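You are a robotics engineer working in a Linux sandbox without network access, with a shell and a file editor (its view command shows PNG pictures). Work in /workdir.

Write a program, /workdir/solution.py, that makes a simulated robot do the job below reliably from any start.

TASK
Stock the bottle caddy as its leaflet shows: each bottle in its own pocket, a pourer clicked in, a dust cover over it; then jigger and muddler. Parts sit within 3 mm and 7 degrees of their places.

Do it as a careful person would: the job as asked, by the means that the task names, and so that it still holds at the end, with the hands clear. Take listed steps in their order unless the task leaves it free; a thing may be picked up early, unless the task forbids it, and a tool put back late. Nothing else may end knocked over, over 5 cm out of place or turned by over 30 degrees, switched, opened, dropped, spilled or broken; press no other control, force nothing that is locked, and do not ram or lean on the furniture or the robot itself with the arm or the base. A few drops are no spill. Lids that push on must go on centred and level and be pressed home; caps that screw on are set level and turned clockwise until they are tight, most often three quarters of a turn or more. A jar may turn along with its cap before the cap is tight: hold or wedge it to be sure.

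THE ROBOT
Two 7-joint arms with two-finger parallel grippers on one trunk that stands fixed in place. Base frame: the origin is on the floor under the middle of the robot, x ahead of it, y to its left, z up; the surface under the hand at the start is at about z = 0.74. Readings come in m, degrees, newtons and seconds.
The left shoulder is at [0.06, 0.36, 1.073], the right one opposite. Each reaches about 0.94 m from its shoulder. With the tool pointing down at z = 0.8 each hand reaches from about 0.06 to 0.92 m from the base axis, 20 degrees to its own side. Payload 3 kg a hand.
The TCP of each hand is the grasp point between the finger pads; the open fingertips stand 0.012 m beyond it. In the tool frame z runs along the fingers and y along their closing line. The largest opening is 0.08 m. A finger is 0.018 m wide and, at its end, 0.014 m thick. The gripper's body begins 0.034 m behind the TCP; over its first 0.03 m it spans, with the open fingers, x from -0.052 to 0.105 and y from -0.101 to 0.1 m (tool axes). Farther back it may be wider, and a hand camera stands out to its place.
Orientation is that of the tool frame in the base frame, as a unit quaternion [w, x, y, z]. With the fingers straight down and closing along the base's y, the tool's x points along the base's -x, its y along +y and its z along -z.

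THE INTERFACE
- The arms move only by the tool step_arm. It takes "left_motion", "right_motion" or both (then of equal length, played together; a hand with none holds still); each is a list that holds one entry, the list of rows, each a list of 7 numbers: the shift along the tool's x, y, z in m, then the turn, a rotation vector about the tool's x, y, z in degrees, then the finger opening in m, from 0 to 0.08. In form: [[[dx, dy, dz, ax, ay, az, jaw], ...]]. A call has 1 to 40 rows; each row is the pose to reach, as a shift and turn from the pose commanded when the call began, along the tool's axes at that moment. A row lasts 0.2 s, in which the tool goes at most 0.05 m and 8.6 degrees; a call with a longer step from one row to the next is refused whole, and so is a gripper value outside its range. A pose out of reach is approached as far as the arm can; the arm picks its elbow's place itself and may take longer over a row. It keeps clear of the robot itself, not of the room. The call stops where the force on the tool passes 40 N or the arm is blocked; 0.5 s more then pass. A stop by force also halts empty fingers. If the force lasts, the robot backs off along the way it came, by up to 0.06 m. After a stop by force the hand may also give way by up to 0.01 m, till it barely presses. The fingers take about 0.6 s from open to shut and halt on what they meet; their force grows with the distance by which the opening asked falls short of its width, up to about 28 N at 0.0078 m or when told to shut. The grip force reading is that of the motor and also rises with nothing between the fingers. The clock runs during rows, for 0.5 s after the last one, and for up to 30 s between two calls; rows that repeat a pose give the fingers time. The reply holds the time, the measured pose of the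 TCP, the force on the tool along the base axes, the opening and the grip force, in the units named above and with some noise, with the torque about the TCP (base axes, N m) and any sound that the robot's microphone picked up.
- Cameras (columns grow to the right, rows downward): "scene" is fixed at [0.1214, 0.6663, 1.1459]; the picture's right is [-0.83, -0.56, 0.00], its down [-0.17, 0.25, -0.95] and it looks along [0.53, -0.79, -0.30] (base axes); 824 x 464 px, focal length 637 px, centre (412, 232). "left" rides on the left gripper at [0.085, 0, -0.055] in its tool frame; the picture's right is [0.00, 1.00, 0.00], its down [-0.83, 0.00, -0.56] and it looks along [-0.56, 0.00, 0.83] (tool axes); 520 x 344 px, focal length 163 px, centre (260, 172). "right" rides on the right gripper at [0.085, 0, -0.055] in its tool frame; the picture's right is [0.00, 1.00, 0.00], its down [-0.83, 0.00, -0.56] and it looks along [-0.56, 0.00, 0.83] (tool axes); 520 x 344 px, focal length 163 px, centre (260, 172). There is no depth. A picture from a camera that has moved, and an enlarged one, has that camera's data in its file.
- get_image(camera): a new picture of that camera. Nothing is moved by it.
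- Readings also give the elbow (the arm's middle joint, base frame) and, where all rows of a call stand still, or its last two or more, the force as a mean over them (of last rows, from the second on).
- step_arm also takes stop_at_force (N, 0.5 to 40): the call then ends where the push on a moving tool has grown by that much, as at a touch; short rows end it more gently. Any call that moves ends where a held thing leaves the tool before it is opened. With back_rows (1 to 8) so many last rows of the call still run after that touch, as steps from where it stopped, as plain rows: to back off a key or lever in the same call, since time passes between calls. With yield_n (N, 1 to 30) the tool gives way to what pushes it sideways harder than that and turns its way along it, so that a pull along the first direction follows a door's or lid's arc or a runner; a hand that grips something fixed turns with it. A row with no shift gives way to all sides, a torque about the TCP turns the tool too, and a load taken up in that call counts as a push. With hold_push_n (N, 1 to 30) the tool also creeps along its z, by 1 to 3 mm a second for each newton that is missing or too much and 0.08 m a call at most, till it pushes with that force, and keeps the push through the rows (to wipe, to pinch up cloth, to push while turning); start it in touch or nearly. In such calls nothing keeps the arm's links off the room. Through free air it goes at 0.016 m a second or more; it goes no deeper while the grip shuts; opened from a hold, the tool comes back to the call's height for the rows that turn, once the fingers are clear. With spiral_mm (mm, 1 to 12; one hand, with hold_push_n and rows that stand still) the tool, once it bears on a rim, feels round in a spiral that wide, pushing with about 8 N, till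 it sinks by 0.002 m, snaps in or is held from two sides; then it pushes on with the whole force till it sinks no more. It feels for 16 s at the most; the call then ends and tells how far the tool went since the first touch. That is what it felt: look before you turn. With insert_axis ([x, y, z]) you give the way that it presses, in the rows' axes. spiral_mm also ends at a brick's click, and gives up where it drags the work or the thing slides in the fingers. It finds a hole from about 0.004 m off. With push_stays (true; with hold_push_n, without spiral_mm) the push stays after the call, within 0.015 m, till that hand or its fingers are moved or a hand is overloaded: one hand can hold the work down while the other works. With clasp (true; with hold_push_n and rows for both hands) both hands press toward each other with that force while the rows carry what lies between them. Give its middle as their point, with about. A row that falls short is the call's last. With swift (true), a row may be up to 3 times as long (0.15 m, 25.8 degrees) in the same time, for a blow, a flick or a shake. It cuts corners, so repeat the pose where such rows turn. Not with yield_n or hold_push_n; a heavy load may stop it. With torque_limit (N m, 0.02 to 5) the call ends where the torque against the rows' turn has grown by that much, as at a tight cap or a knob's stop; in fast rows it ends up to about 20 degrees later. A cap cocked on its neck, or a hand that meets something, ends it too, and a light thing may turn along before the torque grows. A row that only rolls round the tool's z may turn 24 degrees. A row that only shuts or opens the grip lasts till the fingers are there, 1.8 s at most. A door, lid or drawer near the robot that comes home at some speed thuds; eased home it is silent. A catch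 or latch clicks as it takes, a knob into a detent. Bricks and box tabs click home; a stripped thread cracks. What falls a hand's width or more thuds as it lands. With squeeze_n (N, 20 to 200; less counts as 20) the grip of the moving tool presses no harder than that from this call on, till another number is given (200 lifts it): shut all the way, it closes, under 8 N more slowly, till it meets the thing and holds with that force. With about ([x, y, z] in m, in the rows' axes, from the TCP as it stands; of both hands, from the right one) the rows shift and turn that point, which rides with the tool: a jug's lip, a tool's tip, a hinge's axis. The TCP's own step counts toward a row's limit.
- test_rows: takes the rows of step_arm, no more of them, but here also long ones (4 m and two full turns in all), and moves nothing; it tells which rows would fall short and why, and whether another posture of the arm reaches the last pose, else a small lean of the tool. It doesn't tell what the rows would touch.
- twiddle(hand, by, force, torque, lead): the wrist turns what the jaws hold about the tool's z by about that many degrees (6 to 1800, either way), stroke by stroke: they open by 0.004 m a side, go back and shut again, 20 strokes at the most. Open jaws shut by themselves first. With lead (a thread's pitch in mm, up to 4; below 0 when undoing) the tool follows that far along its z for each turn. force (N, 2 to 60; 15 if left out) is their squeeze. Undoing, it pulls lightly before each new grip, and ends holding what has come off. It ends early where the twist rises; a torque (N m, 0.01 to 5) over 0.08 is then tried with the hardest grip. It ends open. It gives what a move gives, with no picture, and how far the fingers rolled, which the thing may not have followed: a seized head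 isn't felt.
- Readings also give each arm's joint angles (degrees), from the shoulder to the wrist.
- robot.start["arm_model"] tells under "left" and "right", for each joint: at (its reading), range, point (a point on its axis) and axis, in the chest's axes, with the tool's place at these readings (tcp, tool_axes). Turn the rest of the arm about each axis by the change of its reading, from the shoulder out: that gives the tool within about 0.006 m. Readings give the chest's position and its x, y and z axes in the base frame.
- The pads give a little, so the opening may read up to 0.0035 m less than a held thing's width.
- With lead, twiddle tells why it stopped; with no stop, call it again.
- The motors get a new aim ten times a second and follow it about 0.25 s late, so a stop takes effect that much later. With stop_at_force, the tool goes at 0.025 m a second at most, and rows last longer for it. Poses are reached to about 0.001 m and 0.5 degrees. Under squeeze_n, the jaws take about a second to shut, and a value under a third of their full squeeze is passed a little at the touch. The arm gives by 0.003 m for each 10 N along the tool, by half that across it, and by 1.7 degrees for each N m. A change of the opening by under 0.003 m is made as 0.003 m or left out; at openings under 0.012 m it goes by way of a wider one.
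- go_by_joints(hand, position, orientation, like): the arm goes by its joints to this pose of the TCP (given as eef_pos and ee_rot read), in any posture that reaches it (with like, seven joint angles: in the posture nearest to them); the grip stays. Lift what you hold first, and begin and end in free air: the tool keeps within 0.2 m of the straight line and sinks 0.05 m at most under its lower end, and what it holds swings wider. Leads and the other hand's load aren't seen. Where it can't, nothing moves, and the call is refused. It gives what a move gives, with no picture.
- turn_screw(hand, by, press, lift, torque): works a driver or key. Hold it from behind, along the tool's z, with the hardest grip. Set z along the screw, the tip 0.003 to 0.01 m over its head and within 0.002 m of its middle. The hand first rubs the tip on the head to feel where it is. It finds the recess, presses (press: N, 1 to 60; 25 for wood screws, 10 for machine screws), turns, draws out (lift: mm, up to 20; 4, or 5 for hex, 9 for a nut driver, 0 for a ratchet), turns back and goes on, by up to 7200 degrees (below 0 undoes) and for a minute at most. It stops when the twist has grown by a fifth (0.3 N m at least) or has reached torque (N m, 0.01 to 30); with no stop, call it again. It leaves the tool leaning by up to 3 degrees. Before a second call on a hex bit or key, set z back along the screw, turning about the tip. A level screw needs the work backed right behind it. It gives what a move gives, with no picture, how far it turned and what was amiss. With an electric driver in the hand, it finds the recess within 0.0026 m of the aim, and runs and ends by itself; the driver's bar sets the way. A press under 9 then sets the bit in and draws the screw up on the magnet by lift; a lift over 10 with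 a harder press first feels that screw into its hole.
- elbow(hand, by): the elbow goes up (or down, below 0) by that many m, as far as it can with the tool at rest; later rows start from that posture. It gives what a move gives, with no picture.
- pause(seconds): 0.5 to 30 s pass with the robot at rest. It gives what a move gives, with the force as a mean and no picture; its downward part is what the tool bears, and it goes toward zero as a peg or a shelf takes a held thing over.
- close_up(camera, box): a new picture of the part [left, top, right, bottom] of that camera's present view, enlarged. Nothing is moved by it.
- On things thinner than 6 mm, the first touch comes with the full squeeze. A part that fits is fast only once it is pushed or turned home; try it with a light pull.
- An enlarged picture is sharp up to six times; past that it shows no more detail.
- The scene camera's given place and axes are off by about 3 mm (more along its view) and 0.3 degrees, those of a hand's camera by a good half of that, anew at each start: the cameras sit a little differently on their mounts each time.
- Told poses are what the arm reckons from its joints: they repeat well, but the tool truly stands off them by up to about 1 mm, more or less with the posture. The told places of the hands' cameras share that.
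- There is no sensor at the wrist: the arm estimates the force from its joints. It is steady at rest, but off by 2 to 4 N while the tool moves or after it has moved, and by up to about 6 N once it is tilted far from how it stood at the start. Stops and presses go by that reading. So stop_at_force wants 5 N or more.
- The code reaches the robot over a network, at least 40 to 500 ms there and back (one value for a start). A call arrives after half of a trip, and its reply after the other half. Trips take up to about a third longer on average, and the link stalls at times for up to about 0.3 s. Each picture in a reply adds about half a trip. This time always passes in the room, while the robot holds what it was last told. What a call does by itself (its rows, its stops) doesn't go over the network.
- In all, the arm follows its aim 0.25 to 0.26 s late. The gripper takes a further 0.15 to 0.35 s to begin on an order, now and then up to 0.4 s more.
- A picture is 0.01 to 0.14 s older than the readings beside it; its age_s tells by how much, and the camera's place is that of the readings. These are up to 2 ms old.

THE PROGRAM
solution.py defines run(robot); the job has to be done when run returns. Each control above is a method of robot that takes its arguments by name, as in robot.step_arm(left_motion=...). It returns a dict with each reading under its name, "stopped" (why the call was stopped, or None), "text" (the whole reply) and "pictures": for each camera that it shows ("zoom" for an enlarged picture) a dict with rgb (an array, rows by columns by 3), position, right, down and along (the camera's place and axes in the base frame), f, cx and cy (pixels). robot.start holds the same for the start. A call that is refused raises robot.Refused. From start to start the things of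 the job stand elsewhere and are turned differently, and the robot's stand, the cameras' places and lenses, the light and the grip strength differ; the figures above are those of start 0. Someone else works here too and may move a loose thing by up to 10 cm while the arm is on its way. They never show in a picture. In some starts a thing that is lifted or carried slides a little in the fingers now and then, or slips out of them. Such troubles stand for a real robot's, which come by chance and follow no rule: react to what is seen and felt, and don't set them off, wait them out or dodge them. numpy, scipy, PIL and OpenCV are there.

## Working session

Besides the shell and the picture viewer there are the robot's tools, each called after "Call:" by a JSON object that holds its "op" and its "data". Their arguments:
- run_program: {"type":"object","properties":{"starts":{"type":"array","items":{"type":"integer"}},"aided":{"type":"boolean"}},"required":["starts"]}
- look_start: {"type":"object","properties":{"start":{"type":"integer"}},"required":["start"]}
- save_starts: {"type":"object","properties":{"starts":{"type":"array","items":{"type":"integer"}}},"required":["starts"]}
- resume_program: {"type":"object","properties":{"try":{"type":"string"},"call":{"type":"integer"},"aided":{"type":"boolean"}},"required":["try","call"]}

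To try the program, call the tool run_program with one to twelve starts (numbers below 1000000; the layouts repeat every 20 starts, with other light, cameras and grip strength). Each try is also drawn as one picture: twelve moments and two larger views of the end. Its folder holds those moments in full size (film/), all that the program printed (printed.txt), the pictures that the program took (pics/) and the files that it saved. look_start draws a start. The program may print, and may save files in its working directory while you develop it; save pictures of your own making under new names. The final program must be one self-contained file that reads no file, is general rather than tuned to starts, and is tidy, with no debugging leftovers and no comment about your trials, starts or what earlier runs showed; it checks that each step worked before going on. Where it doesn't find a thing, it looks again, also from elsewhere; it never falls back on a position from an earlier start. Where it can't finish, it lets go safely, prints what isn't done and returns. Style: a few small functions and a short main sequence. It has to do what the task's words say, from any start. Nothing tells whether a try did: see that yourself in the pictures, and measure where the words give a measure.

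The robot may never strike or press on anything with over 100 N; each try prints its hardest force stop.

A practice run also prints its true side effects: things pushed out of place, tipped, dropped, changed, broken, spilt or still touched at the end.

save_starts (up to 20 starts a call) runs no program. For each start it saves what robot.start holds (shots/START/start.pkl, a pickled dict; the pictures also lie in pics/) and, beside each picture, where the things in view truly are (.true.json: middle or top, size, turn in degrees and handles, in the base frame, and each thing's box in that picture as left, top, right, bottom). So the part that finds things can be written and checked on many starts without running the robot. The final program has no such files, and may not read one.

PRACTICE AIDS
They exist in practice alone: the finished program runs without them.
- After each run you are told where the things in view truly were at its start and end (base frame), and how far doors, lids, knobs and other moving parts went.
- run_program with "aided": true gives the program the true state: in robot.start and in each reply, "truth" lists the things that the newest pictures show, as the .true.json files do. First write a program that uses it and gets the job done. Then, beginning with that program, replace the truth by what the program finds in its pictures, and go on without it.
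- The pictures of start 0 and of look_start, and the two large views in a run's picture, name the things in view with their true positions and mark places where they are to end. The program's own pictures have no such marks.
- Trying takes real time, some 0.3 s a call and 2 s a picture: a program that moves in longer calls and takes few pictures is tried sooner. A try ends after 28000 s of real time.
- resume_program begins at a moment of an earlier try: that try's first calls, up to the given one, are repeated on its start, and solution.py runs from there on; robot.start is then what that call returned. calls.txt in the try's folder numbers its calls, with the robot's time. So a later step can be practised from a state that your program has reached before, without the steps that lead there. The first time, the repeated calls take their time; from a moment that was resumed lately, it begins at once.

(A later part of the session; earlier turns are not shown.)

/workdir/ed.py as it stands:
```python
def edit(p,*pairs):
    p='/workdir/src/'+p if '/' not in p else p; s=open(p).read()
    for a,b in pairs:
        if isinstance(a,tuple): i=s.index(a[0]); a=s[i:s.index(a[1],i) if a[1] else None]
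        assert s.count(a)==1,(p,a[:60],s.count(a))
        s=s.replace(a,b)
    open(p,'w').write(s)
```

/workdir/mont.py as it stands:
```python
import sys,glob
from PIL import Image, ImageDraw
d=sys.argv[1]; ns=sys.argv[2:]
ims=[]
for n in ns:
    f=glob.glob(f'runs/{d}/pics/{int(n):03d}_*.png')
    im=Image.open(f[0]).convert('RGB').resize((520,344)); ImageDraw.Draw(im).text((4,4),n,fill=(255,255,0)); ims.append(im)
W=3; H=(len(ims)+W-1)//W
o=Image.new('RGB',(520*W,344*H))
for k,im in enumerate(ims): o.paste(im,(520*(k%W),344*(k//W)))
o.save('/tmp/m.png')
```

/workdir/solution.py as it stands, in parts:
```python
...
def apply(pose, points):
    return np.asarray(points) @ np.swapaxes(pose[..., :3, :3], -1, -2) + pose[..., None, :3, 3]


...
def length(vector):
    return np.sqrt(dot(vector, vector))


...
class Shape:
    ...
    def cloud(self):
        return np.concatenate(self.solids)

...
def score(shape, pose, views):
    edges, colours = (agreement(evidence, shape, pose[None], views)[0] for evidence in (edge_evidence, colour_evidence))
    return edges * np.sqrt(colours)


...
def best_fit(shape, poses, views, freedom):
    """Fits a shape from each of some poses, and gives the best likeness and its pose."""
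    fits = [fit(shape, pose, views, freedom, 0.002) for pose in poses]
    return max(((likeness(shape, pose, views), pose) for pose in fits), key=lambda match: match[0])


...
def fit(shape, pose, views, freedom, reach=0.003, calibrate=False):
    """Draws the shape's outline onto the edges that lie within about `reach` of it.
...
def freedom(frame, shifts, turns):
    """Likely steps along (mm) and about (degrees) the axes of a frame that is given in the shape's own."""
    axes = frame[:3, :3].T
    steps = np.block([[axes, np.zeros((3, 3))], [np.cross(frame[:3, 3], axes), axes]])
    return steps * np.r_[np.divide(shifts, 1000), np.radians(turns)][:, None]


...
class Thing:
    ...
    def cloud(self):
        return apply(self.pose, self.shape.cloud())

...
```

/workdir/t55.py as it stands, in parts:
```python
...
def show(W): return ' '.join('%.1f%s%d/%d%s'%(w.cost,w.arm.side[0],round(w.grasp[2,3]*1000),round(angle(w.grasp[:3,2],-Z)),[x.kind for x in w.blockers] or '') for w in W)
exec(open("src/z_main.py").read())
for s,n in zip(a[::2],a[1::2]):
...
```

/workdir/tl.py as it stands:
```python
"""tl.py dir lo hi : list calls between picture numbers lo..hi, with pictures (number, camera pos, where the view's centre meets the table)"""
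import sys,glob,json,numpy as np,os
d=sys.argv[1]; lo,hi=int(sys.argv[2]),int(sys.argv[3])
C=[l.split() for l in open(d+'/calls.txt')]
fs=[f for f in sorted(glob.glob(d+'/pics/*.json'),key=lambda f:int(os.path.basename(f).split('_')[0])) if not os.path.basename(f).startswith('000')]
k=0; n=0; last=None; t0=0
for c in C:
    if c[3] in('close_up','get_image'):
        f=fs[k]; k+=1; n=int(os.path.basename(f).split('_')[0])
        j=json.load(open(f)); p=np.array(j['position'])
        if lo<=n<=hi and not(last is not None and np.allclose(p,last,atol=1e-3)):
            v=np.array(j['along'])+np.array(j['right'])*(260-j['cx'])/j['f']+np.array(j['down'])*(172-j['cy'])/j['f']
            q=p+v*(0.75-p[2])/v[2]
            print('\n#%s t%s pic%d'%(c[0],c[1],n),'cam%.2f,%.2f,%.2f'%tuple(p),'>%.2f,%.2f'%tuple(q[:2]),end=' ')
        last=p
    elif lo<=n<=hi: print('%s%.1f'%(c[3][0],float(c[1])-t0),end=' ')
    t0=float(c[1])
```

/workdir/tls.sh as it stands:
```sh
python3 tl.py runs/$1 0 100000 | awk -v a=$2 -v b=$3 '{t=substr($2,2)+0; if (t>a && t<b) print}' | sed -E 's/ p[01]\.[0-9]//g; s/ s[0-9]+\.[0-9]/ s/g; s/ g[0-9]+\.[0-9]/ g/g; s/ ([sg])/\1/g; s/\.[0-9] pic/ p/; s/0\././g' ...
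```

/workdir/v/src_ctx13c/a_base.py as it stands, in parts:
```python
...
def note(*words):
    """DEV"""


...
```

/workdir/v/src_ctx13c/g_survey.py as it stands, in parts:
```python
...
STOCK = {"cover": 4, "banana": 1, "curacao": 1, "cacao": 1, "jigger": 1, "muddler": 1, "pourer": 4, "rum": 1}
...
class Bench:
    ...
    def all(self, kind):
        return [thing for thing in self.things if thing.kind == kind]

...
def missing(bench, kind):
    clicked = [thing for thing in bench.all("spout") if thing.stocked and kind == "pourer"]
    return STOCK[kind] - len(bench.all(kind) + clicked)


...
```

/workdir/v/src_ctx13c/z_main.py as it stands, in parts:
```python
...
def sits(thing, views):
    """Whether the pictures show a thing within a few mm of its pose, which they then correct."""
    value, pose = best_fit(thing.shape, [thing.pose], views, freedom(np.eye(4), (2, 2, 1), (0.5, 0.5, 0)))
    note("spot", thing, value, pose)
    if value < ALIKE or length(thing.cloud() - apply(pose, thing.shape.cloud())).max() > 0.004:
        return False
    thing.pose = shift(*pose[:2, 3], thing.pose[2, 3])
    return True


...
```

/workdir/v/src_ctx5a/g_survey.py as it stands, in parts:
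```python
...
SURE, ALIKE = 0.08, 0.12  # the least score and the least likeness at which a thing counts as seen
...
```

View /tmp/m.png

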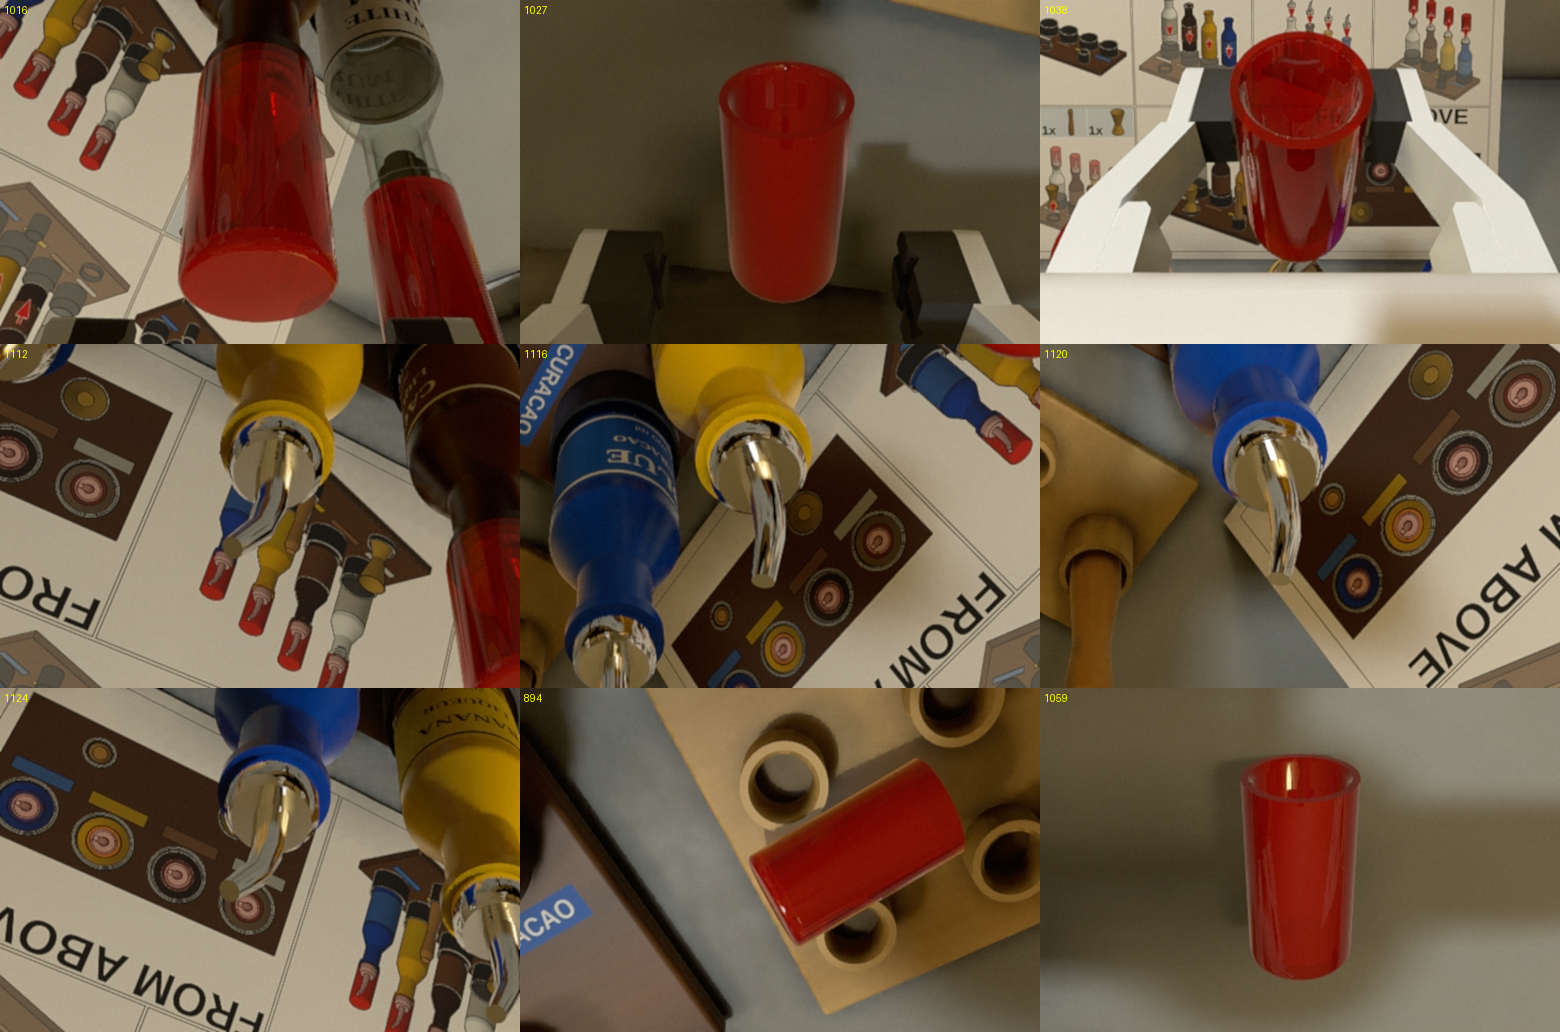

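```bash
cd /workdir; sh tls.sh 052_start414 100 1500 | head -75; cat src/j_pourer.py
```

```text
#82 t112 p96 cam.59,-.52,1.01 >.65,-.58ssggss 
#90 t122 p106 cam.59,-.64,1.01 >.65,-.58ssggs 
#97 t154 p115 cam.48,-.43,.92 >.54,-.45s 
#100 t159 p118 cam.48,-.43,.86 >.54,-.45sssssggssss p4.6 
#113 t191 p134 cam.48,.02,.86 >.52,-.03s 
#116 t196 p138 cam.48,.02,.92 >.53,-.03ssg 
#121 t211 p144 cam.26,.10,1.04 >.38,.10s 
#124 t216 p147 cam.26,.10,.98 >.40,.10ssssssgggs 
#136 t240 p161 cam.51,-.45,1.03 >.58,-.19ssss 
#143 t249 p169 cam.51,-.45,1.00 >.55,-.30ssggg 
#150 t260 p177 cam.28,-.05,1.04 >.40,-.05s 
#153 t265 p180 cam.28,-.05,.98 >.42,-.05sssssssgs 
#164 t287 p192 cam.44,-.22,1.03 >.71,-.22ssss 
#171 t296 p200 cam.44,-.22,1.00 >.60,-.22ssgggg 
#179 t311 p209 cam.42,.06,1.04 >.54,.06s 
#182 t315 p212 cam.42,.06,.98 >.57,.06sssssggs 
#192 t335 p223 cam.49,-.22,1.03 >.62,.01sssss 
#200 t346 p232 cam.49,-.22,1.00 >.57,-.09ssgss 
#207 t354 p239 cam.65,-.06,1.04 >.68,.06s 
#210 t359 p242 cam.65,-.06,.98 >.69,.08ssssssgs 
#220 t380 p253 cam.53,-.38,1.03 >.54,-.11ssss 
#227 t390 p261 cam.53,-.38,1.00 >.53,-.23ssgss 
#234 t404 p268 cam.38,-.65,.96 >.40,-.62s 
#237 t409 p272 cam.38,-.65,.90 >.40,-.61sssssssggs 
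#249 t429 p284 cam.63,-.15,.96 >1.61,-.16sssssg 
#308 t555 p348 cam.48,.02,.92 >.53,-.03s 
#311 t560 p351 cam.48,.02,.86 >.53,-.03sssssgggssssss p4.5 
#327 t596 p368 cam.53,-.01,.86 >.53,.05s 
#330 t600 p371 cam.53,-.01,.92 >.53,.06ssgs 
#336 t611 p378 cam.53,-.03,.87 >.53,.05s 
#339 t615 p381 cam.53,-.03,.81 >.53,.04sssssggs 
#349 t637 p392 cam.54,-.23,1.08 >.50,-.20sssssg 
#406 t751 p452 cam.58,-.60,.94 >.66,-.58s 
#409 t756 p455 cam.58,-.60,.88 >.66,-.58ssssssggssss p4.6 
#423 t793 p470 cam.51,-.01,.88 >.53,.06s 
#426 t798 p473 cam.51,-.01,.94 >.53,.06ssgs 
#432 t807 p479 cam.52,.01,.95 >.53,.07s 
#435 t812 p482 cam.52,.01,.89 >.53,.07sssssggs 
#445 t834 p493 cam.60,-.36,.94 >.85,-.62sssssg 
#480 t896 p529 cam.51,-.55,1.03 >.63,-.55s 
#483 t901 p532 cam.51,-.55,.97 >.65,-.55sssssggssss 
#496 t929 p546 cam.45,.06,.96 >.58,.06s 
#499 t934 p549 cam.45,.06,1.02 >.56,.06ssgss 
#506 t969 p556 cam.56,-.54,.90 >.57,-.64s 
#509 t974 p560 cam.56,-.54,.84 >.57,-.64sssssssgggsgg 
#526 t1002 p577 cam.35,.32,1.26 >.69,.32gg 
#530 t1008 p581 cam.36,-.23,1.27 >.72,-.23g 
#533 t1021 p584 cam.27,-.52,1.09 >.30,-.56g 
#551 t1037 p603 cam.27,.05,1.12 >.31,-.23g 
#556 t1039 p608 cam.40,.05,1.12 >.47,.01g 
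#572 t1077 p624 cam.55,-.54,.96 >.57,-.65sgs 
#577 t1082 p630 cam.55,-.54,.96 >.57,-.64sgs 
#582 t1103 p635 cam.40,-.52,.96 >.47,-.60sgs 
#587 t1108 p640 cam.52,-.52,1.01 >.47,-.60sggg 
#593 t1135 p646 cam.40,-.41,1.01 >.47,-.35sggs 
#599 t1143 p653 cam.51,-.43,.96 >.46,-.33sg 
#611 t1184 p665 cam.44,-.62,1.06 >.45,-.63sggs 
#620 t1191 p674 cam.55,-.65,1.06 >.45,-.66sg 
#627 t1201 p682 cam.56,-.58,1.01 >.50,-.51gs 
#631 t1205 p686 cam.42,-.59,.96 >.51,-.51sgggs 
#638 t1225 p693 cam.43,-.53,1.01 >.47,-.59sggs 
#644 t1231 p699 cam.51,-.53,1.01 >.47,-.59sgs 
#649 t1253 p704 cam.69,-.49,1.06 >.60,-.63sgs 
#657 t1259 p712 cam.58,-.52,1.01 >.65,-.75sg 
#664 t1281 p720 cam.43,-.40,1.07 >.43,-.48gg 
#671 t1286 p727 cam.51,-.48,1.06 >.43,-.47ggggs 
#681 t1302 p737 cam.41,-.20,.96 >.40,-.31sgs 
#686 t1309 p742 cam.49,-.28,1.01 >.41,-.30gggs 
#692 t1328 p748 cam.58,-.45,1.01 >.94,-.41sgs 
#700 t1333 p756 cam.71,-.47,1.06 >.61,-.48sgs 
#708 t1342 p764 cam.30,-.65,1.07 >.29,-.63sggs 
#717 t1350 p774 cam.27,-.53,1.06 >.25,-.64sggg 
#726 t1364 p783 cam.32,-.55,.96 >.26,-.46g 
#729 t1367 p786 cam.34,-.53,.96 >.25,-.46g 
#732 t1379 p789 cam.35,-.52,.96 >.24,-.49g 


# ---------------------------------------------------------------- turning a pourer and clicking it in

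SEATED = 0.138  # how high a pourer's foot is in its bottle
PINCHES = [  # grips on the spout, and how they may be turned against its bend
    (Grip(51, 8, (0, 15, 30), play=22), turn(Z, [0, 180])),
    (Grip(50, 8, (45, 60), 3, play=22, lift=5), SPINS),
]


def see_spout(bench, spout, bottle):
    """Measures a pourer that stands in a bottle; gives the turn that its spout lacks, or None if there is none."""
    views, shown = two_views(bench, [surroundings(spout.cloud())], spout.cloud()[:, 2].max() + 0.04), spout.shape.top(0.024)
    offsets = np.array([grid(range(-4, 5), range(-4, 5), height) for height in range(-2, 5)]) / 1000
    seats = likeliest(SHAPES["pourer"].top(0.024), shift(bottle.pose[:3, 3] + SEATED * Z + offsets), views, 60)
    poses = likeliest(shown, seats[:, None] @ SPINS, views, 8)
    value, pose = best_fit(shown, poses, views, freedom(np.eye(4), (1, 1, 2), (0, 0, 15)))
    if value > ALIKE * 1.4:
        singles = [fit(shown.top(0.034), pose, [view], freedom(np.eye(4), [0.5] * 3, (0, 0, 15)), 0.0007) for view in views]
        spout.pose, bottle.pose = nearest_spin(pose, np.mean(singles, 0)), shift(*pose[:2, 3], bottle.pose[2, 3])
        note("spout", spout, value, spout.pose)
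        bend = (inv(bench.one("caddy").pose) @ spout.pose)[:2, 0]
        return np.degrees(np.arctan2(-bend[0], -bend[1]))


def plan_pinch(bench, spout, wanted):
    """The pinch with which most of a wanted turn can be made: cost, arm, grip, tool pose, joint angles, turn."""
    frame, options = spout.pose, []
    for arm, (grip, spins) in itertools.product(bench.arms, PINCHES):
        space, grasps = bench.space(arm, spout), (spins[:, None] @ grip.poses).reshape(-1, 4, 4)
        costs, joints = rate(arm, space, frame @ grasps, grip.jaw, rise=0.06)
        costs, postures, free = costs + np.tile(grip.costs, len(spins)), joints, np.isfinite(costs)
        for made in np.linspace(0, np.clip(wanted, -170, 170), 2 + int(abs(wanted) / 12))[1:]:
            postures, reached = arm.solve(frame @ turn(Z, made) @ grasps, postures)
            free &= reached & (space.intrusions(np.concatenate([
                arm.links(postures), apply(frame @ turn(Z, made) @ grasps, hand(grip.jaw))], 1))[:, 0] == 0)
            totals = costs + arm.strain(postures) + abs(wanted - made) / 12
            options += [(totals[k], arm, grip, frame @ grasps[k], joints[k], made) for k in np.flatnonzero(free)]
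    if not options:
        raise Trouble("no way to take hold of the spout")
    return min(options, key=lambda option: option[0])


def work_spout(bench, spout, wanted, press):
    """Pinches the spout and turns it by up to the wanted angle, or presses it home. Tells whether it clicked."""
    _, arm, grip, pose, joints, made = plan_pinch(bench, spout, wanted)
    note("pinch", arm.side, angle(pose[:3, 2], -Z), wanted, made)
    arm.move(jaw=grip.jaw)
    travel(bench, arm, above(pose, HOVER), joints)
    if not close_on(arm, pose, grip, True):
        return False
    axis = shift(spout.pose[:3, 3])
    arm.move(axis @ turn(Z, made) @ inv(axis) @ pose)
    clicked = False
    if press:
        arm.move(above(arm.aim, -0.027), speed=0.01, stop_at_force=32)
        clicked = "snap" in arm.reply["text"]
        note("press", arm, pose)
    let_go(arm, grip)
    return clicked


def click_in(bench, bottle):
    """Turns the spout of the pourer in a bottle to the caddy's right end and presses it home; tells whether there was one."""
    spout = Thing("spout", shift(bottle.pose[:3, 3] + SEATED * Z))
    bench.things = [thing for thing in bench.things if length(thing.pose[:3, 3] - spout.pose[:3, 3]) > 0.01] + [spout]
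    for _ in range(9):
        wanted = see_spout(bench, spout, bottle)
        if wanted is None:
            bench.things.remove(spout)
            return False
        if bottle.clicked and abs(wanted) < 3.2:
            spout.stocked = True
            return True
        bottle.clicked |= work_spout(bench, spout, wanted, not bottle.clicked and abs(wanted) < 4)
    raise Trouble("the pourer does not click in")
```

```bash
cd /workdir; python3 tl.py runs/052_start414 550 640; echo; python3 tl.py runs/052_start417 805 830; echo;  python3 tl.py runs/052_start417 905 926; echo; python3 tl.py runs/052_start417 327 345; echo; python3 tl.py runs/052_start414 348 370; python3 mont.py 052_start414 556 560 581 624 630 577
```

```text
#506 t969.7 pic556 cam0.56,-0.54,0.90 >0.57,-0.64 s3.4 p1.1 
#509 t974.3 pic560 cam0.56,-0.54,0.84 >0.57,-0.64 s1.8 s2.8 s1.6 s2.0 s1.2 s1.4 s2.2 g2.2 g2.1 g1.3 p1.6 p1.5 s0.9 g1.8 g2.7 p1.0 
#526 t1002.5 pic577 cam0.35,0.32,1.26 >0.69,0.32 g2.7 g2.4 p1.1 
#530 t1008.8 pic581 cam0.36,-0.23,1.27 >0.72,-0.23 g11.2 p1.1 
#533 t1021.1 pic584 cam0.27,-0.52,1.09 >0.30,-0.56 g2.3 p1.1 
#538 t1024.8 pic590 cam0.41,-0.44,1.10 >0.57,-0.57 g2.7 p1.0 
#543 t1028.9 pic595 cam0.26,-0.31,1.11 >0.30,-0.59 g2.2 g2.7 g1.8 p1.0 
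#551 t1037.1 pic603 cam0.27,0.05,1.12 >0.31,-0.23 g1.4 p1.0 
#556 t1039.9 pic608 cam0.40,0.05,1.12 >0.47,0.01 g2.4 p1.1 
#560 t1043.6 pic612 cam0.27,-0.16,1.11 >0.30,-0.29 g22.2 g2.0 g1.9 g2.6 g1.7 s1.4 p1.1 
#572 t1077.0 pic624 cam0.55,-0.54,0.96 >0.57,-0.65 s1.7 g0.8 s2.2 p1.0 
#577 t1082.8 pic630 cam0.55,-0.54,0.96 >0.57,-0.64 s17.0 g1.5 s1.0 p1.1 
#582 t1103.4 pic635 cam0.40,-0.52,0.96 >0.47,-0.60 s1.2 g2.1 s0.9 p1.1 
#587 t1108.8 pic640 cam0.52,-0.52,1.01 >0.47,-0.60 s19.6 g1.8 g2.0 g1.9 p1.1 

#750 t1472.1 pic808 cam0.43,-0.29,0.94 >0.48,-0.38 s3.8 p1.3 
#753 t1477.3 pic811 cam0.43,-0.29,0.88 >0.48,-0.38 s1.1 s3.1 s2.1 s2.1 s1.3 s1.9 s1.9 p1.8 p1.7 g2.0 g2.0 g2.0 p1.3 
#767 t1501.8 pic825 cam0.35,0.34,1.24 >0.69,0.34 g2.0 g1.9 p1.2 
#771 t1507.1 pic829 cam0.36,-0.24,1.24 >0.69,-0.24 g8.4 p1.2 

#845 t1619.7 pic905 cam0.40,-0.40,0.92 >0.46,-0.49 s3.9 p1.2 
#848 t1625.0 pic908 cam0.40,-0.40,0.86 >0.46,-0.50 s1.1 s3.1 s1.9 s2.1 s1.9 s2.5 s2.3 p1.7 p1.8 s1.8 g2.0 g2.0 g2.4 s5.1 g2.7 p1.3 
#865 t1660.9 pic925 cam0.35,0.33,1.27 >0.70,0.33 g2.9 g1.8 p1.2 

#287 t540.8 pic327 cam0.58,-0.51,0.94 >0.62,-0.47 s3.6 p1.2 
#290 t545.8 pic330 cam0.58,-0.51,0.88 >0.62,-0.47 s2.2 s3.1 s1.7 s2.1 s3.0 p1.7 p1.7 s1.5 g2.0 g2.1 g2.1 p1.2 
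#303 t570.4 pic344 cam0.37,0.32,1.26 >0.72,0.32 g2.4 g2.7 p1.2 

#308 t555.6 pic348 cam0.48,0.02,0.92 >0.53,-0.03 s3.4 p1.1 
#311 t560.1 pic351 cam0.48,0.02,0.86 >0.53,-0.03 s1.7 s3.0 s1.6 s2.0 s2.6 g1.7 g1.8 g1.7 s7.2 s2.7 s1.1 s1.1 s1.6 s1.6 p4.5 
#327 t596.1 pic368 cam0.53,-0.01,0.86 >0.53,0.05 s3.4 p1.1 
```

View /tmp/m.png

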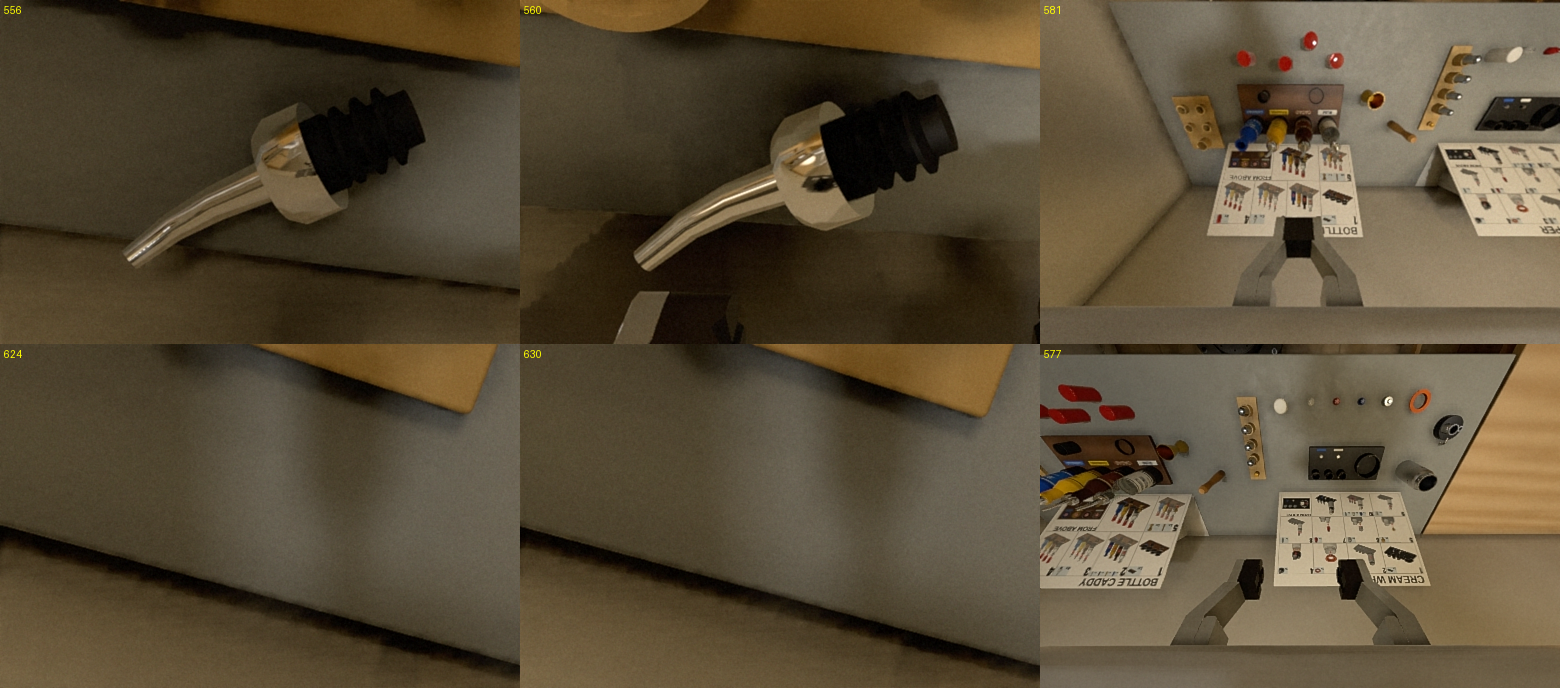

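```bash
cd /workdir; cat > e60.py <<'E'
from ed import edit
edit('z_main.py',
('''    """Whether the pictures show a thing within a few mm of its pose, which they then correct."""
    value, pose = best_fit(thing.shape, [thing.pose], views, freedom(np.eye(4), (2, 2, 1), (0.5, 0.5, 0)))
    note("spot", thing, value, pose)
    if value < ALIKE or length(thing.cloud() - apply(pose, thing.shape.cloud())).max() > 0.004:
''','''    """Whether the pictures show a thing's outline and colours within a few mm of its pose, which they then correct."""
    pose = fit(thing.shape, thing.pose, views, freedom(np.eye(4), (2, 2, 1), (0.5, 0.5, 0)), 0.002)
    note("spot", thing, score(thing.shape, pose, views), pose)
    if score(thing.shape, pose, views) < ALIKE or length(thing.cloud() - apply(pose, thing.shape.cloud())).max() > 0.004:
'''))
edit('g_survey.py',('    return STOCK[kind] - len(bench.all(kind) + clicked)\n','    return max(0, STOCK[kind] - len(bench.all(kind) + clicked))\n'))
E
PYTHONPATH=. python3 e60.py && ./build.sh && diff solution.py v/solution_051.py; cp solution.py v/solution_053.py; free -m
```

```text
1031c1031
<     return max(0, STOCK[kind] - len(bench.all(kind) + clicked))
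---
>     return STOCK[kind] - len(bench.all(kind) + clicked)
1647,1649c1647,1649
<     """Whether the pictures show a thing's outline and colours within a few mm of its pose, which they then correct."""
<     pose = fit(thing.shape, thing.pose, views, freedom(np.eye(4), (2, 2, 1), (0.5, 0.5, 0)), 0.002)
<     if score(thing.shape, pose, views) < ALIKE or length(thing.cloud() - apply(pose, thing.shape.cloud())).max() > 0.004:
---
>     """Whether the pictures show a thing within a few mm of its pose, which they then correct."""
>     value, pose = best_fit(thing.shape, [thing.pose], views, freedom(np.eye(4), (2, 2, 1), (0.5, 0.5, 0)))
>     if value < ALIKE or length(thing.cloud() - apply(pose, thing.shape.cloud())).max() > 0.004:
               total        used        free      shared  buff/cache   available
Mem:            3984         361        3381          13         490        3622
Swap:              0           0           0
```

Call:
{"op": "run_program", "data": {"starts": [417,420,421,422,423,424]}}

```text
start 417: the program ran to its end; ended at 2023 s after 1011 calls; force stops 0; side effects: none; picture: runs/053_start417/film.png
truly, at the start (base frame, m): bottle caddy middle [0.642, -0.11, 0.765], turned -90.0 degrees; white rum bottle middle [0.586, 0.21, 0.82], turned -69.0 degrees; dust cover middle [0.482, -0.128, 0.77], turned -4.0 degrees; cacao liqueur bottle middle [0.49, 0.075, 0.82], turned 27.0 degrees; dust cover middle [0.474, -0.367, 0.77], turned 114.0 degrees; banana liqueur bottle middle [0.698, 0.108, 0.82], turned -152.0 degrees; dust cover middle [0.513, -0.483, 0.77], turned 80.0 degrees; blue curacao bottle middle [0.613, 0.089, 0.82], turned -8.0 degrees; dust cover middle [0.453, -0.481, 0.77], turned 97.0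 degrees; brass jigger middle [0.474, -0.23, 0.777], turned 155.0 degrees; beech muddler middle [0.697, -0.36, 0.817], turned -93.0 degrees; pourer middle [0.428, -0.134, 0.752], turned -10.0 degrees; pourer middle [0.622, -0.465, 0.752], turned 44.0 degrees; pourer middle [0.412, -0.262, 0.752], turned -27.0 degrees; pourer middle [0.577, -0.346, 0.762], turned 163.0 degrees; pourer drying block middle [0.637, -0.357, 0.76], turned -93.0 degrees
truly, at the end (base frame, m): bottle caddy middle [0.642, -0.11, 0.765], turned -90.0 degrees; white rum bottle middle [0.68, 0.0, 0.836], turned 128.0 degrees; dust cover middle [0.68, 0.0, 0.946], turned 87.0 degrees; cacao liqueur bottle middle [0.681, -0.073, 0.836], turned 26.0 degrees; dust cover middle [0.68, -0.073, 0.946], turned -140.0 degrees; banana liqueur bottle middle [0.681, -0.148, 0.836], turned 116.0 degrees; dust cover middle [0.681, -0.147, 0.946], turned -145.0 degrees; blue curacao bottle middle [0.681, -0.221, 0.836], turned -9.0 degrees; dust cover middle [0.681, -0.221, 0.946], turned -5.0 degrees; brass jigger middle [0.597, -0.035, 0.793], turned -18.0 degrees; beech muddler middle [0.597, -0.184, 0.824], turned -93.0 degrees; pourer middle [0.68, 0.0, 0.931], turned -90.0 degrees; pourer middle [0.681, -0.073, 0.931], turned -90.0 degrees; pourer middle [0.681, -0.221, 0.931], turned -91.0 degrees; pourer middle [0.681, -0.148, 0.931], turned -90.0 degrees; charger sleeve middle [0.5, 0.42, 0.77], turned -90.0 degrees

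start 420: the program ran to its end; ended at 1708 s after 877 calls; force stops 0; side effects: none; picture: runs/053_start420/film.png
truly, at the start (base frame, m): bottle caddy middle [0.592, -0.16, 0.765], turned -90.0 degrees; white rum bottle middle [0.752, 0.222, 0.82], turned 124.0 degrees; dust cover middle [0.462, -0.141, 0.77], turned -13.0 degrees; cacao liqueur bottle middle [0.663, 0.102, 0.82], turned -60.0 degrees; dust cover middle [0.481, -0.298, 0.77], turned -10.0 degrees; banana liqueur bottle middle [0.547, 0.073, 0.82], turned 111.0 degrees; dust cover middle [0.676, -0.506, 0.77], turned -34.0 degrees; blue curacao bottle middle [0.401, -0.04, 0.82], turned 56.0 degrees; dust cover middle [0.406, -0.189, 0.77], turned 71.0 degrees; brass jigger middle [0.432, 0.121, 0.777], turned -76.0 degrees; beech muddler middle [0.599, -0.403, 0.817], turned -82.0 degrees; pourer middle [0.421, -0.529, 0.752], turned 146.0 degrees; pourer middle [0.379, -0.371, 0.752], turned -21.0 degrees; pourer middle [0.387, -0.298, 0.752], turned 168.0 degrees; pourer middle [0.599, -0.521, 0.752], turned -171.0 degrees; caddy leaflet middle [0.787, -0.179, 0.873], turned -89.0 degrees
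truly, at the end (base frame, m): bottle caddy middle [0.592, -0.16, 0.765], turned -90.0 degrees; white rum bottle middle [0.631, -0.049, 0.836], turned 3.0 degrees; dust cover middle [0.631, -0.049, 0.946], turned 3.0 degrees; cacao liqueur bottle middle [0.631, -0.123, 0.836], turned 179.0 degrees; dust cover middle [0.631, -0.197, 0.946], turned 124.0 degrees; banana liqueur bottle middle [0.631, -0.197, 0.836], turned 172.0 degrees; dust cover middle [0.631, -0.124, 0.946], turned 101.0 degrees; blue curacao bottle middle [0.63, -0.271, 0.836], turned 58.0 degrees; dust cover middle [0.631, -0.272, 0.946], turned -3.0 degrees; brass jigger middle [0.547, -0.087, 0.793], turned -72.0 degrees; beech muddler middle [0.547, -0.235, 0.824], turned -113.0 degrees; pourer middle [0.631, -0.049, 0.931], turned -88.0 degrees; pourer middle [0.631, -0.123, 0.931], turned -90.0 degrees; pourer middle [0.63, -0.271, 0.931], turned -89.0 degrees; red nozzle middle [0.44, 0.51, 0.751], turned -90.0 degrees; charger sleeve middle [0.45, 0.37, 0.77], turned -90.0 degrees

start 421: the program ran to its end; ended at 1798 s after 797 calls; force stops 0; side effects: none; picture: runs/053_start421/film.png
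truly, at the start (base frame, m): bottle caddy middle [0.792, -0.16, 0.765], turned -90.0 degrees; white rum bottle middle [0.925, 0.165, 0.82], turned -104.0 degrees; dust cover middle [0.662, -0.06, 0.77], turned 165.0 degrees; cacao liqueur bottle middle [0.724, 0.059, 0.82], turned -50.0 degrees; dust cover middle [0.677, -0.147, 0.77], turned 56.0 degrees; banana liqueur bottle middle [0.595, 0.128, 0.82], turned -84.0 degrees; dust cover middle [0.627, -0.413, 0.77], turned 4.0 degrees; blue curacao bottle middle [0.62, 0.054, 0.82], turned 180.0 degrees; dust cover middle [0.598, -0.16, 0.77], turned -88.0 degrees; brass jigger middle [0.611, -0.326, 0.777], turned 26.0 degrees; beech muddler middle [0.851, -0.435, 0.817], turned -88.0 degrees; pourer middle [0.872, -0.529, 0.752], turned 85.0 degrees; pourer middle [0.664, -0.501, 0.752], turned -56.0 degrees; pourer middle [0.942, -0.412, 0.752], turned -158.0 degrees; pourer middle [0.684, -0.289, 0.752], turned -109.0 degrees; cream charger middle [0.66, 0.28, 0.782], turned -90.0 degrees
truly, at the end (base frame, m): bottle caddy middle [0.792, -0.16, 0.765], turned -90.0 degrees; white rum bottle middle [0.83, -0.049, 0.836], turned -149.0 degrees; dust cover middle [0.83, -0.197, 0.946], turned -120.0 degrees; cacao liqueur bottle middle [0.83, -0.123, 0.836], turned -5.0 degrees; dust cover middle [0.83, -0.271, 0.946], turned 87.0 degrees; banana liqueur bottle middle [0.83, -0.197, 0.836], turned -85.0 degrees; dust cover middle [0.83, -0.049, 0.946], turned -57.0 degrees; blue curacao bottle middle [0.83, -0.271, 0.836], turned -120.0 degrees; dust cover middle [0.831, -0.123, 0.946], turned -43.0 degrees; brass jigger middle [0.747, -0.085, 0.793], turned 33.0 degrees; beech muddler middle [0.747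, -0.234, 0.824], turned -59.0 degrees; pourer middle [0.83, -0.197, 0.931], turned -88.0 degrees; pourer middle [0.83, -0.049, 0.931], turned -90.0 degrees; pourer middle [0.83, -0.271, 0.931], turned -87.0 degrees; pourer middle [0.83, -0.123, 0.931], turned -89.0 degrees

start 422: the program ran to its end; ended at 1646 s after 937 calls; force stops 0; side effects: none; picture: runs/053_start422/film.png
truly, at the start (base frame, m): bottle caddy middle [0.648, -0.097, 0.765], turned -87.0 degrees; white rum bottle middle [0.624, 0.192, 0.82], turned 2.0 degrees; dust cover middle [0.514, -0.084, 0.77], turned -98.0 degrees; cacao liqueur bottle middle [0.505, 0.01, 0.82], turned -61.0 degrees; dust cover middle [0.459, -0.181, 0.77], turned -27.0 degrees; banana liqueur bottle middle [0.47, 0.085, 0.82], turned 82.0 degrees; dust cover middle [0.82, -0.348, 0.77], turned 116.0 degrees; blue curacao bottle middle [0.698, 0.125, 0.82], turned 106.0 degrees; dust cover middle [0.503, -0.258, 0.77], turned -74.0 degrees; brass jigger middle [0.495, 0.212, 0.777], turned -135.0 degrees; beech muddler middle [0.695, -0.365, 0.817], turned -90.0 degrees; pourer middle [0.421, -0.436, 0.752], turned -12.0 degrees; pourer middle [0.429, -0.381, 0.752], turned -64.0 degrees; pourer middle [0.541, -0.328, 0.753], turned -154.0 degrees; pourer middle [0.637, -0.467, 0.752], turned 98.0 degrees; pourer drying block middle [0.635, -0.365, 0.76], turned -90.0 degrees
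truly, at the end (base frame, m): bottle caddy middle [0.648, -0.097, 0.765], turned -87.0 degrees; white rum bottle middle [0.68, 0.016, 0.836], turned -114.0 degrees; dust cover middle [0.684, -0.059, 0.946], turned -25.0 degrees; cacao liqueur bottle middle [0.684, -0.059, 0.836], turned 0.0 degrees; dust cover middle [0.687, -0.133, 0.946], turned 112.0 degrees; banana liqueur bottle middle [0.688, -0.133, 0.836], turned 86.0 degrees; dust cover middle [0.693, -0.206, 0.946], turned 161.0 degrees; blue curacao bottle middle [0.692, -0.206, 0.836], turned 125.0 degrees; dust cover middle [0.68, 0.017, 0.946], turned -60.0 degrees; brass jigger middle [0.599, -0.025, 0.793], turned -178.0 degrees; beech muddler middle [0.606, -0.174, 0.824], turned -87.0 degrees; pourer middle [0.692, -0.206, 0.931], turned -85.0 degrees; pourer middle [0.68, 0.016, 0.931], turned -86.0 degrees; pourer middle [0.688, -0.133, 0.931], turned -85.0 degrees; pourer middle [0.684, -0.059, 0.931], turned -87.0 degrees; charger sleeve middle [0.5, 0.42, 0.77], turned -90.0 degrees

start 423: the program ran to its end; ended at 1396 s after 773 calls; force stops 0; side effects: none; picture: runs/053_start423/film.png
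truly, at the start (base frame, m): bottle caddy middle [0.655, -0.107, 0.765], turned -91.0 degrees; white rum bottle middle [0.434, 0.075, 0.82], turned -137.0 degrees; dust cover middle [0.434, -0.339, 0.77], turned 152.0 degrees; cacao liqueur bottle middle [0.554, 0.101, 0.82], turned -93.0 degrees; dust cover middle [0.476, -0.202, 0.77], turned -38.0 degrees; banana liqueur bottle middle [0.667, 0.17, 0.82], turned -61.0 degrees; dust cover middle [0.42, -0.206, 0.77], turned -102.0 degrees; blue curacao bottle middle [0.513, -0.077, 0.82], turned 135.0 degrees; dust cover middle [0.758, -0.419, 0.77], turned 80.0 degrees; brass jigger middle [0.517, 0.196, 0.777], turned 156.0 degrees; beech muddler middle [0.63, -0.376, 0.817], turned -81.0 degrees; pourer middle [0.629, -0.436, 0.762], turned 113.0 degrees; pourer middle [0.423, -0.266, 0.752], turned 36.0 degrees; pourer middle [0.531, -0.484, 0.752], turned -177.0 degrees; pourer middle [0.531, -0.231, 0.752], turned 108.0 degrees; cream charger middle [0.63, 0.33, 0.782], turned -90.0 degrees
truly, at the end (base frame, m): bottle caddy middle [0.655, -0.107, 0.765], turned -91.0 degrees; white rum bottle middle [0.695, 0.003, 0.836], turned -137.0 degrees; dust cover middle [0.692, -0.219, 0.946], turned 108.0 degrees; cacao liqueur bottle middle [0.694, -0.071, 0.836], turned -34.0 degrees; dust cover middle [0.694, -0.071, 0.946], turned 10.0 degrees; banana liqueur bottle middle [0.693, -0.144, 0.836], turned 43.0 degrees; dust cover middle [0.692, -0.145, 0.946], turned 108.0 degrees; blue curacao bottle middle [0.691, -0.219, 0.836], turned 132.0 degrees; dust cover middle [0.696, 0.004, 0.946], turned -145.0 degrees; brass jigger middle [0.611, -0.032, 0.793], turned 155.0 degrees; beech muddler middle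 [0.609, -0.18, 0.824], turned -82.0 degrees; pourer middle [0.694, -0.071, 0.931], turned -91.0 degrees; pourer middle [0.693, -0.144, 0.931], turned -91.0 degrees; pourer middle [0.695, 0.003, 0.931], turned -90.0 degrees; charger sleeve middle [0.5, 0.42, 0.77], turned -90.0 degrees; white nozzle middle [0.49, 0.495, 0.751], turned -90.0 degrees

start 424: the program ran to its end; ended at 1261 s after 713 calls; force stops 0; side effects: none; picture: runs/053_start424/film.png
truly, at the start (base frame, m): bottle caddy middle [0.546, -0.111, 0.765], turned -89.0 degrees; white rum bottle middle [0.542, 0.113, 0.82], turned 10.0 degrees; dust cover middle [0.448, 0.16, 0.77], turned 2.0 degrees; cacao liqueur bottle middle [0.649, 0.148, 0.82], turned 163.0 degrees; dust cover middle [0.419, -0.186, 0.77], turned 179.0 degrees; banana liqueur bottle middle [0.547, 0.223, 0.82], turned -12.0 degrees; dust cover middle [0.382, -0.343, 0.77], turned 152.0 degrees; blue curacao bottle middle [0.348, -0.188, 0.82], turned 169.0 degrees; dust cover middle [0.565, -0.443, 0.77], turned -164.0 degrees; brass jigger middle [0.364, 0.18, 0.777], turned 104.0 degrees; beech muddler middle [0.589, -0.35, 0.817], turned -94.0 degrees; pourer middle [0.412, -0.044, 0.752], turned -44.0 degrees; pourer middle [0.445, -0.13, 0.752], turned -130.0 degrees; pourer middle [0.449, -0.448, 0.752], turned -166.0 degrees; pourer middle [0.663, -0.431, 0.752], turned 172.0 degrees; pourer drying block middle [0.529, -0.346, 0.76], turned -94.0 degrees
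truly, at the end (base frame, m): bottle caddy middle [0.546, -0.111, 0.765], turned -89.0 degrees; white rum bottle middle [0.583, 0.0, 0.836], turned 8.0 degrees; dust cover middle [0.584, 0.0, 0.946], turned 123.0 degrees; cacao liqueur bottle middle [0.584, -0.073, 0.836], turned 42.0 degrees; dust cover middle [0.585, -0.073, 0.946], turned -137.0 degrees; banana liqueur bottle middle [0.585, -0.148, 0.836], turned -132.0 degrees; dust cover middle [0.586, -0.22, 0.946], turned 122.0 degrees; blue curacao bottle middle [0.586, -0.221, 0.836], turned -161.0 degrees; dust cover middle [0.585, -0.148, 0.946], turned -150.0 degrees; brass jigger middle [0.5, -0.038, 0.793], turned 105.0 degrees; beech muddler middle [0.502, -0.185, 0.824], turned -138.0 degrees; pourer middle [0.583, 0.0, 0.931], turned -90.0 degrees; pourer middle [0.586, -0.221, 0.931], turned -89.0 degrees; pourer middle [0.584, -0.073, 0.931], turned -89.0 degrees; charger sleeve middle [0.4, 0.42, 0.77], turned -90.0 degrees; white nozzle middle [0.39, 0.495, 0.751], turned -90.0 degrees
```

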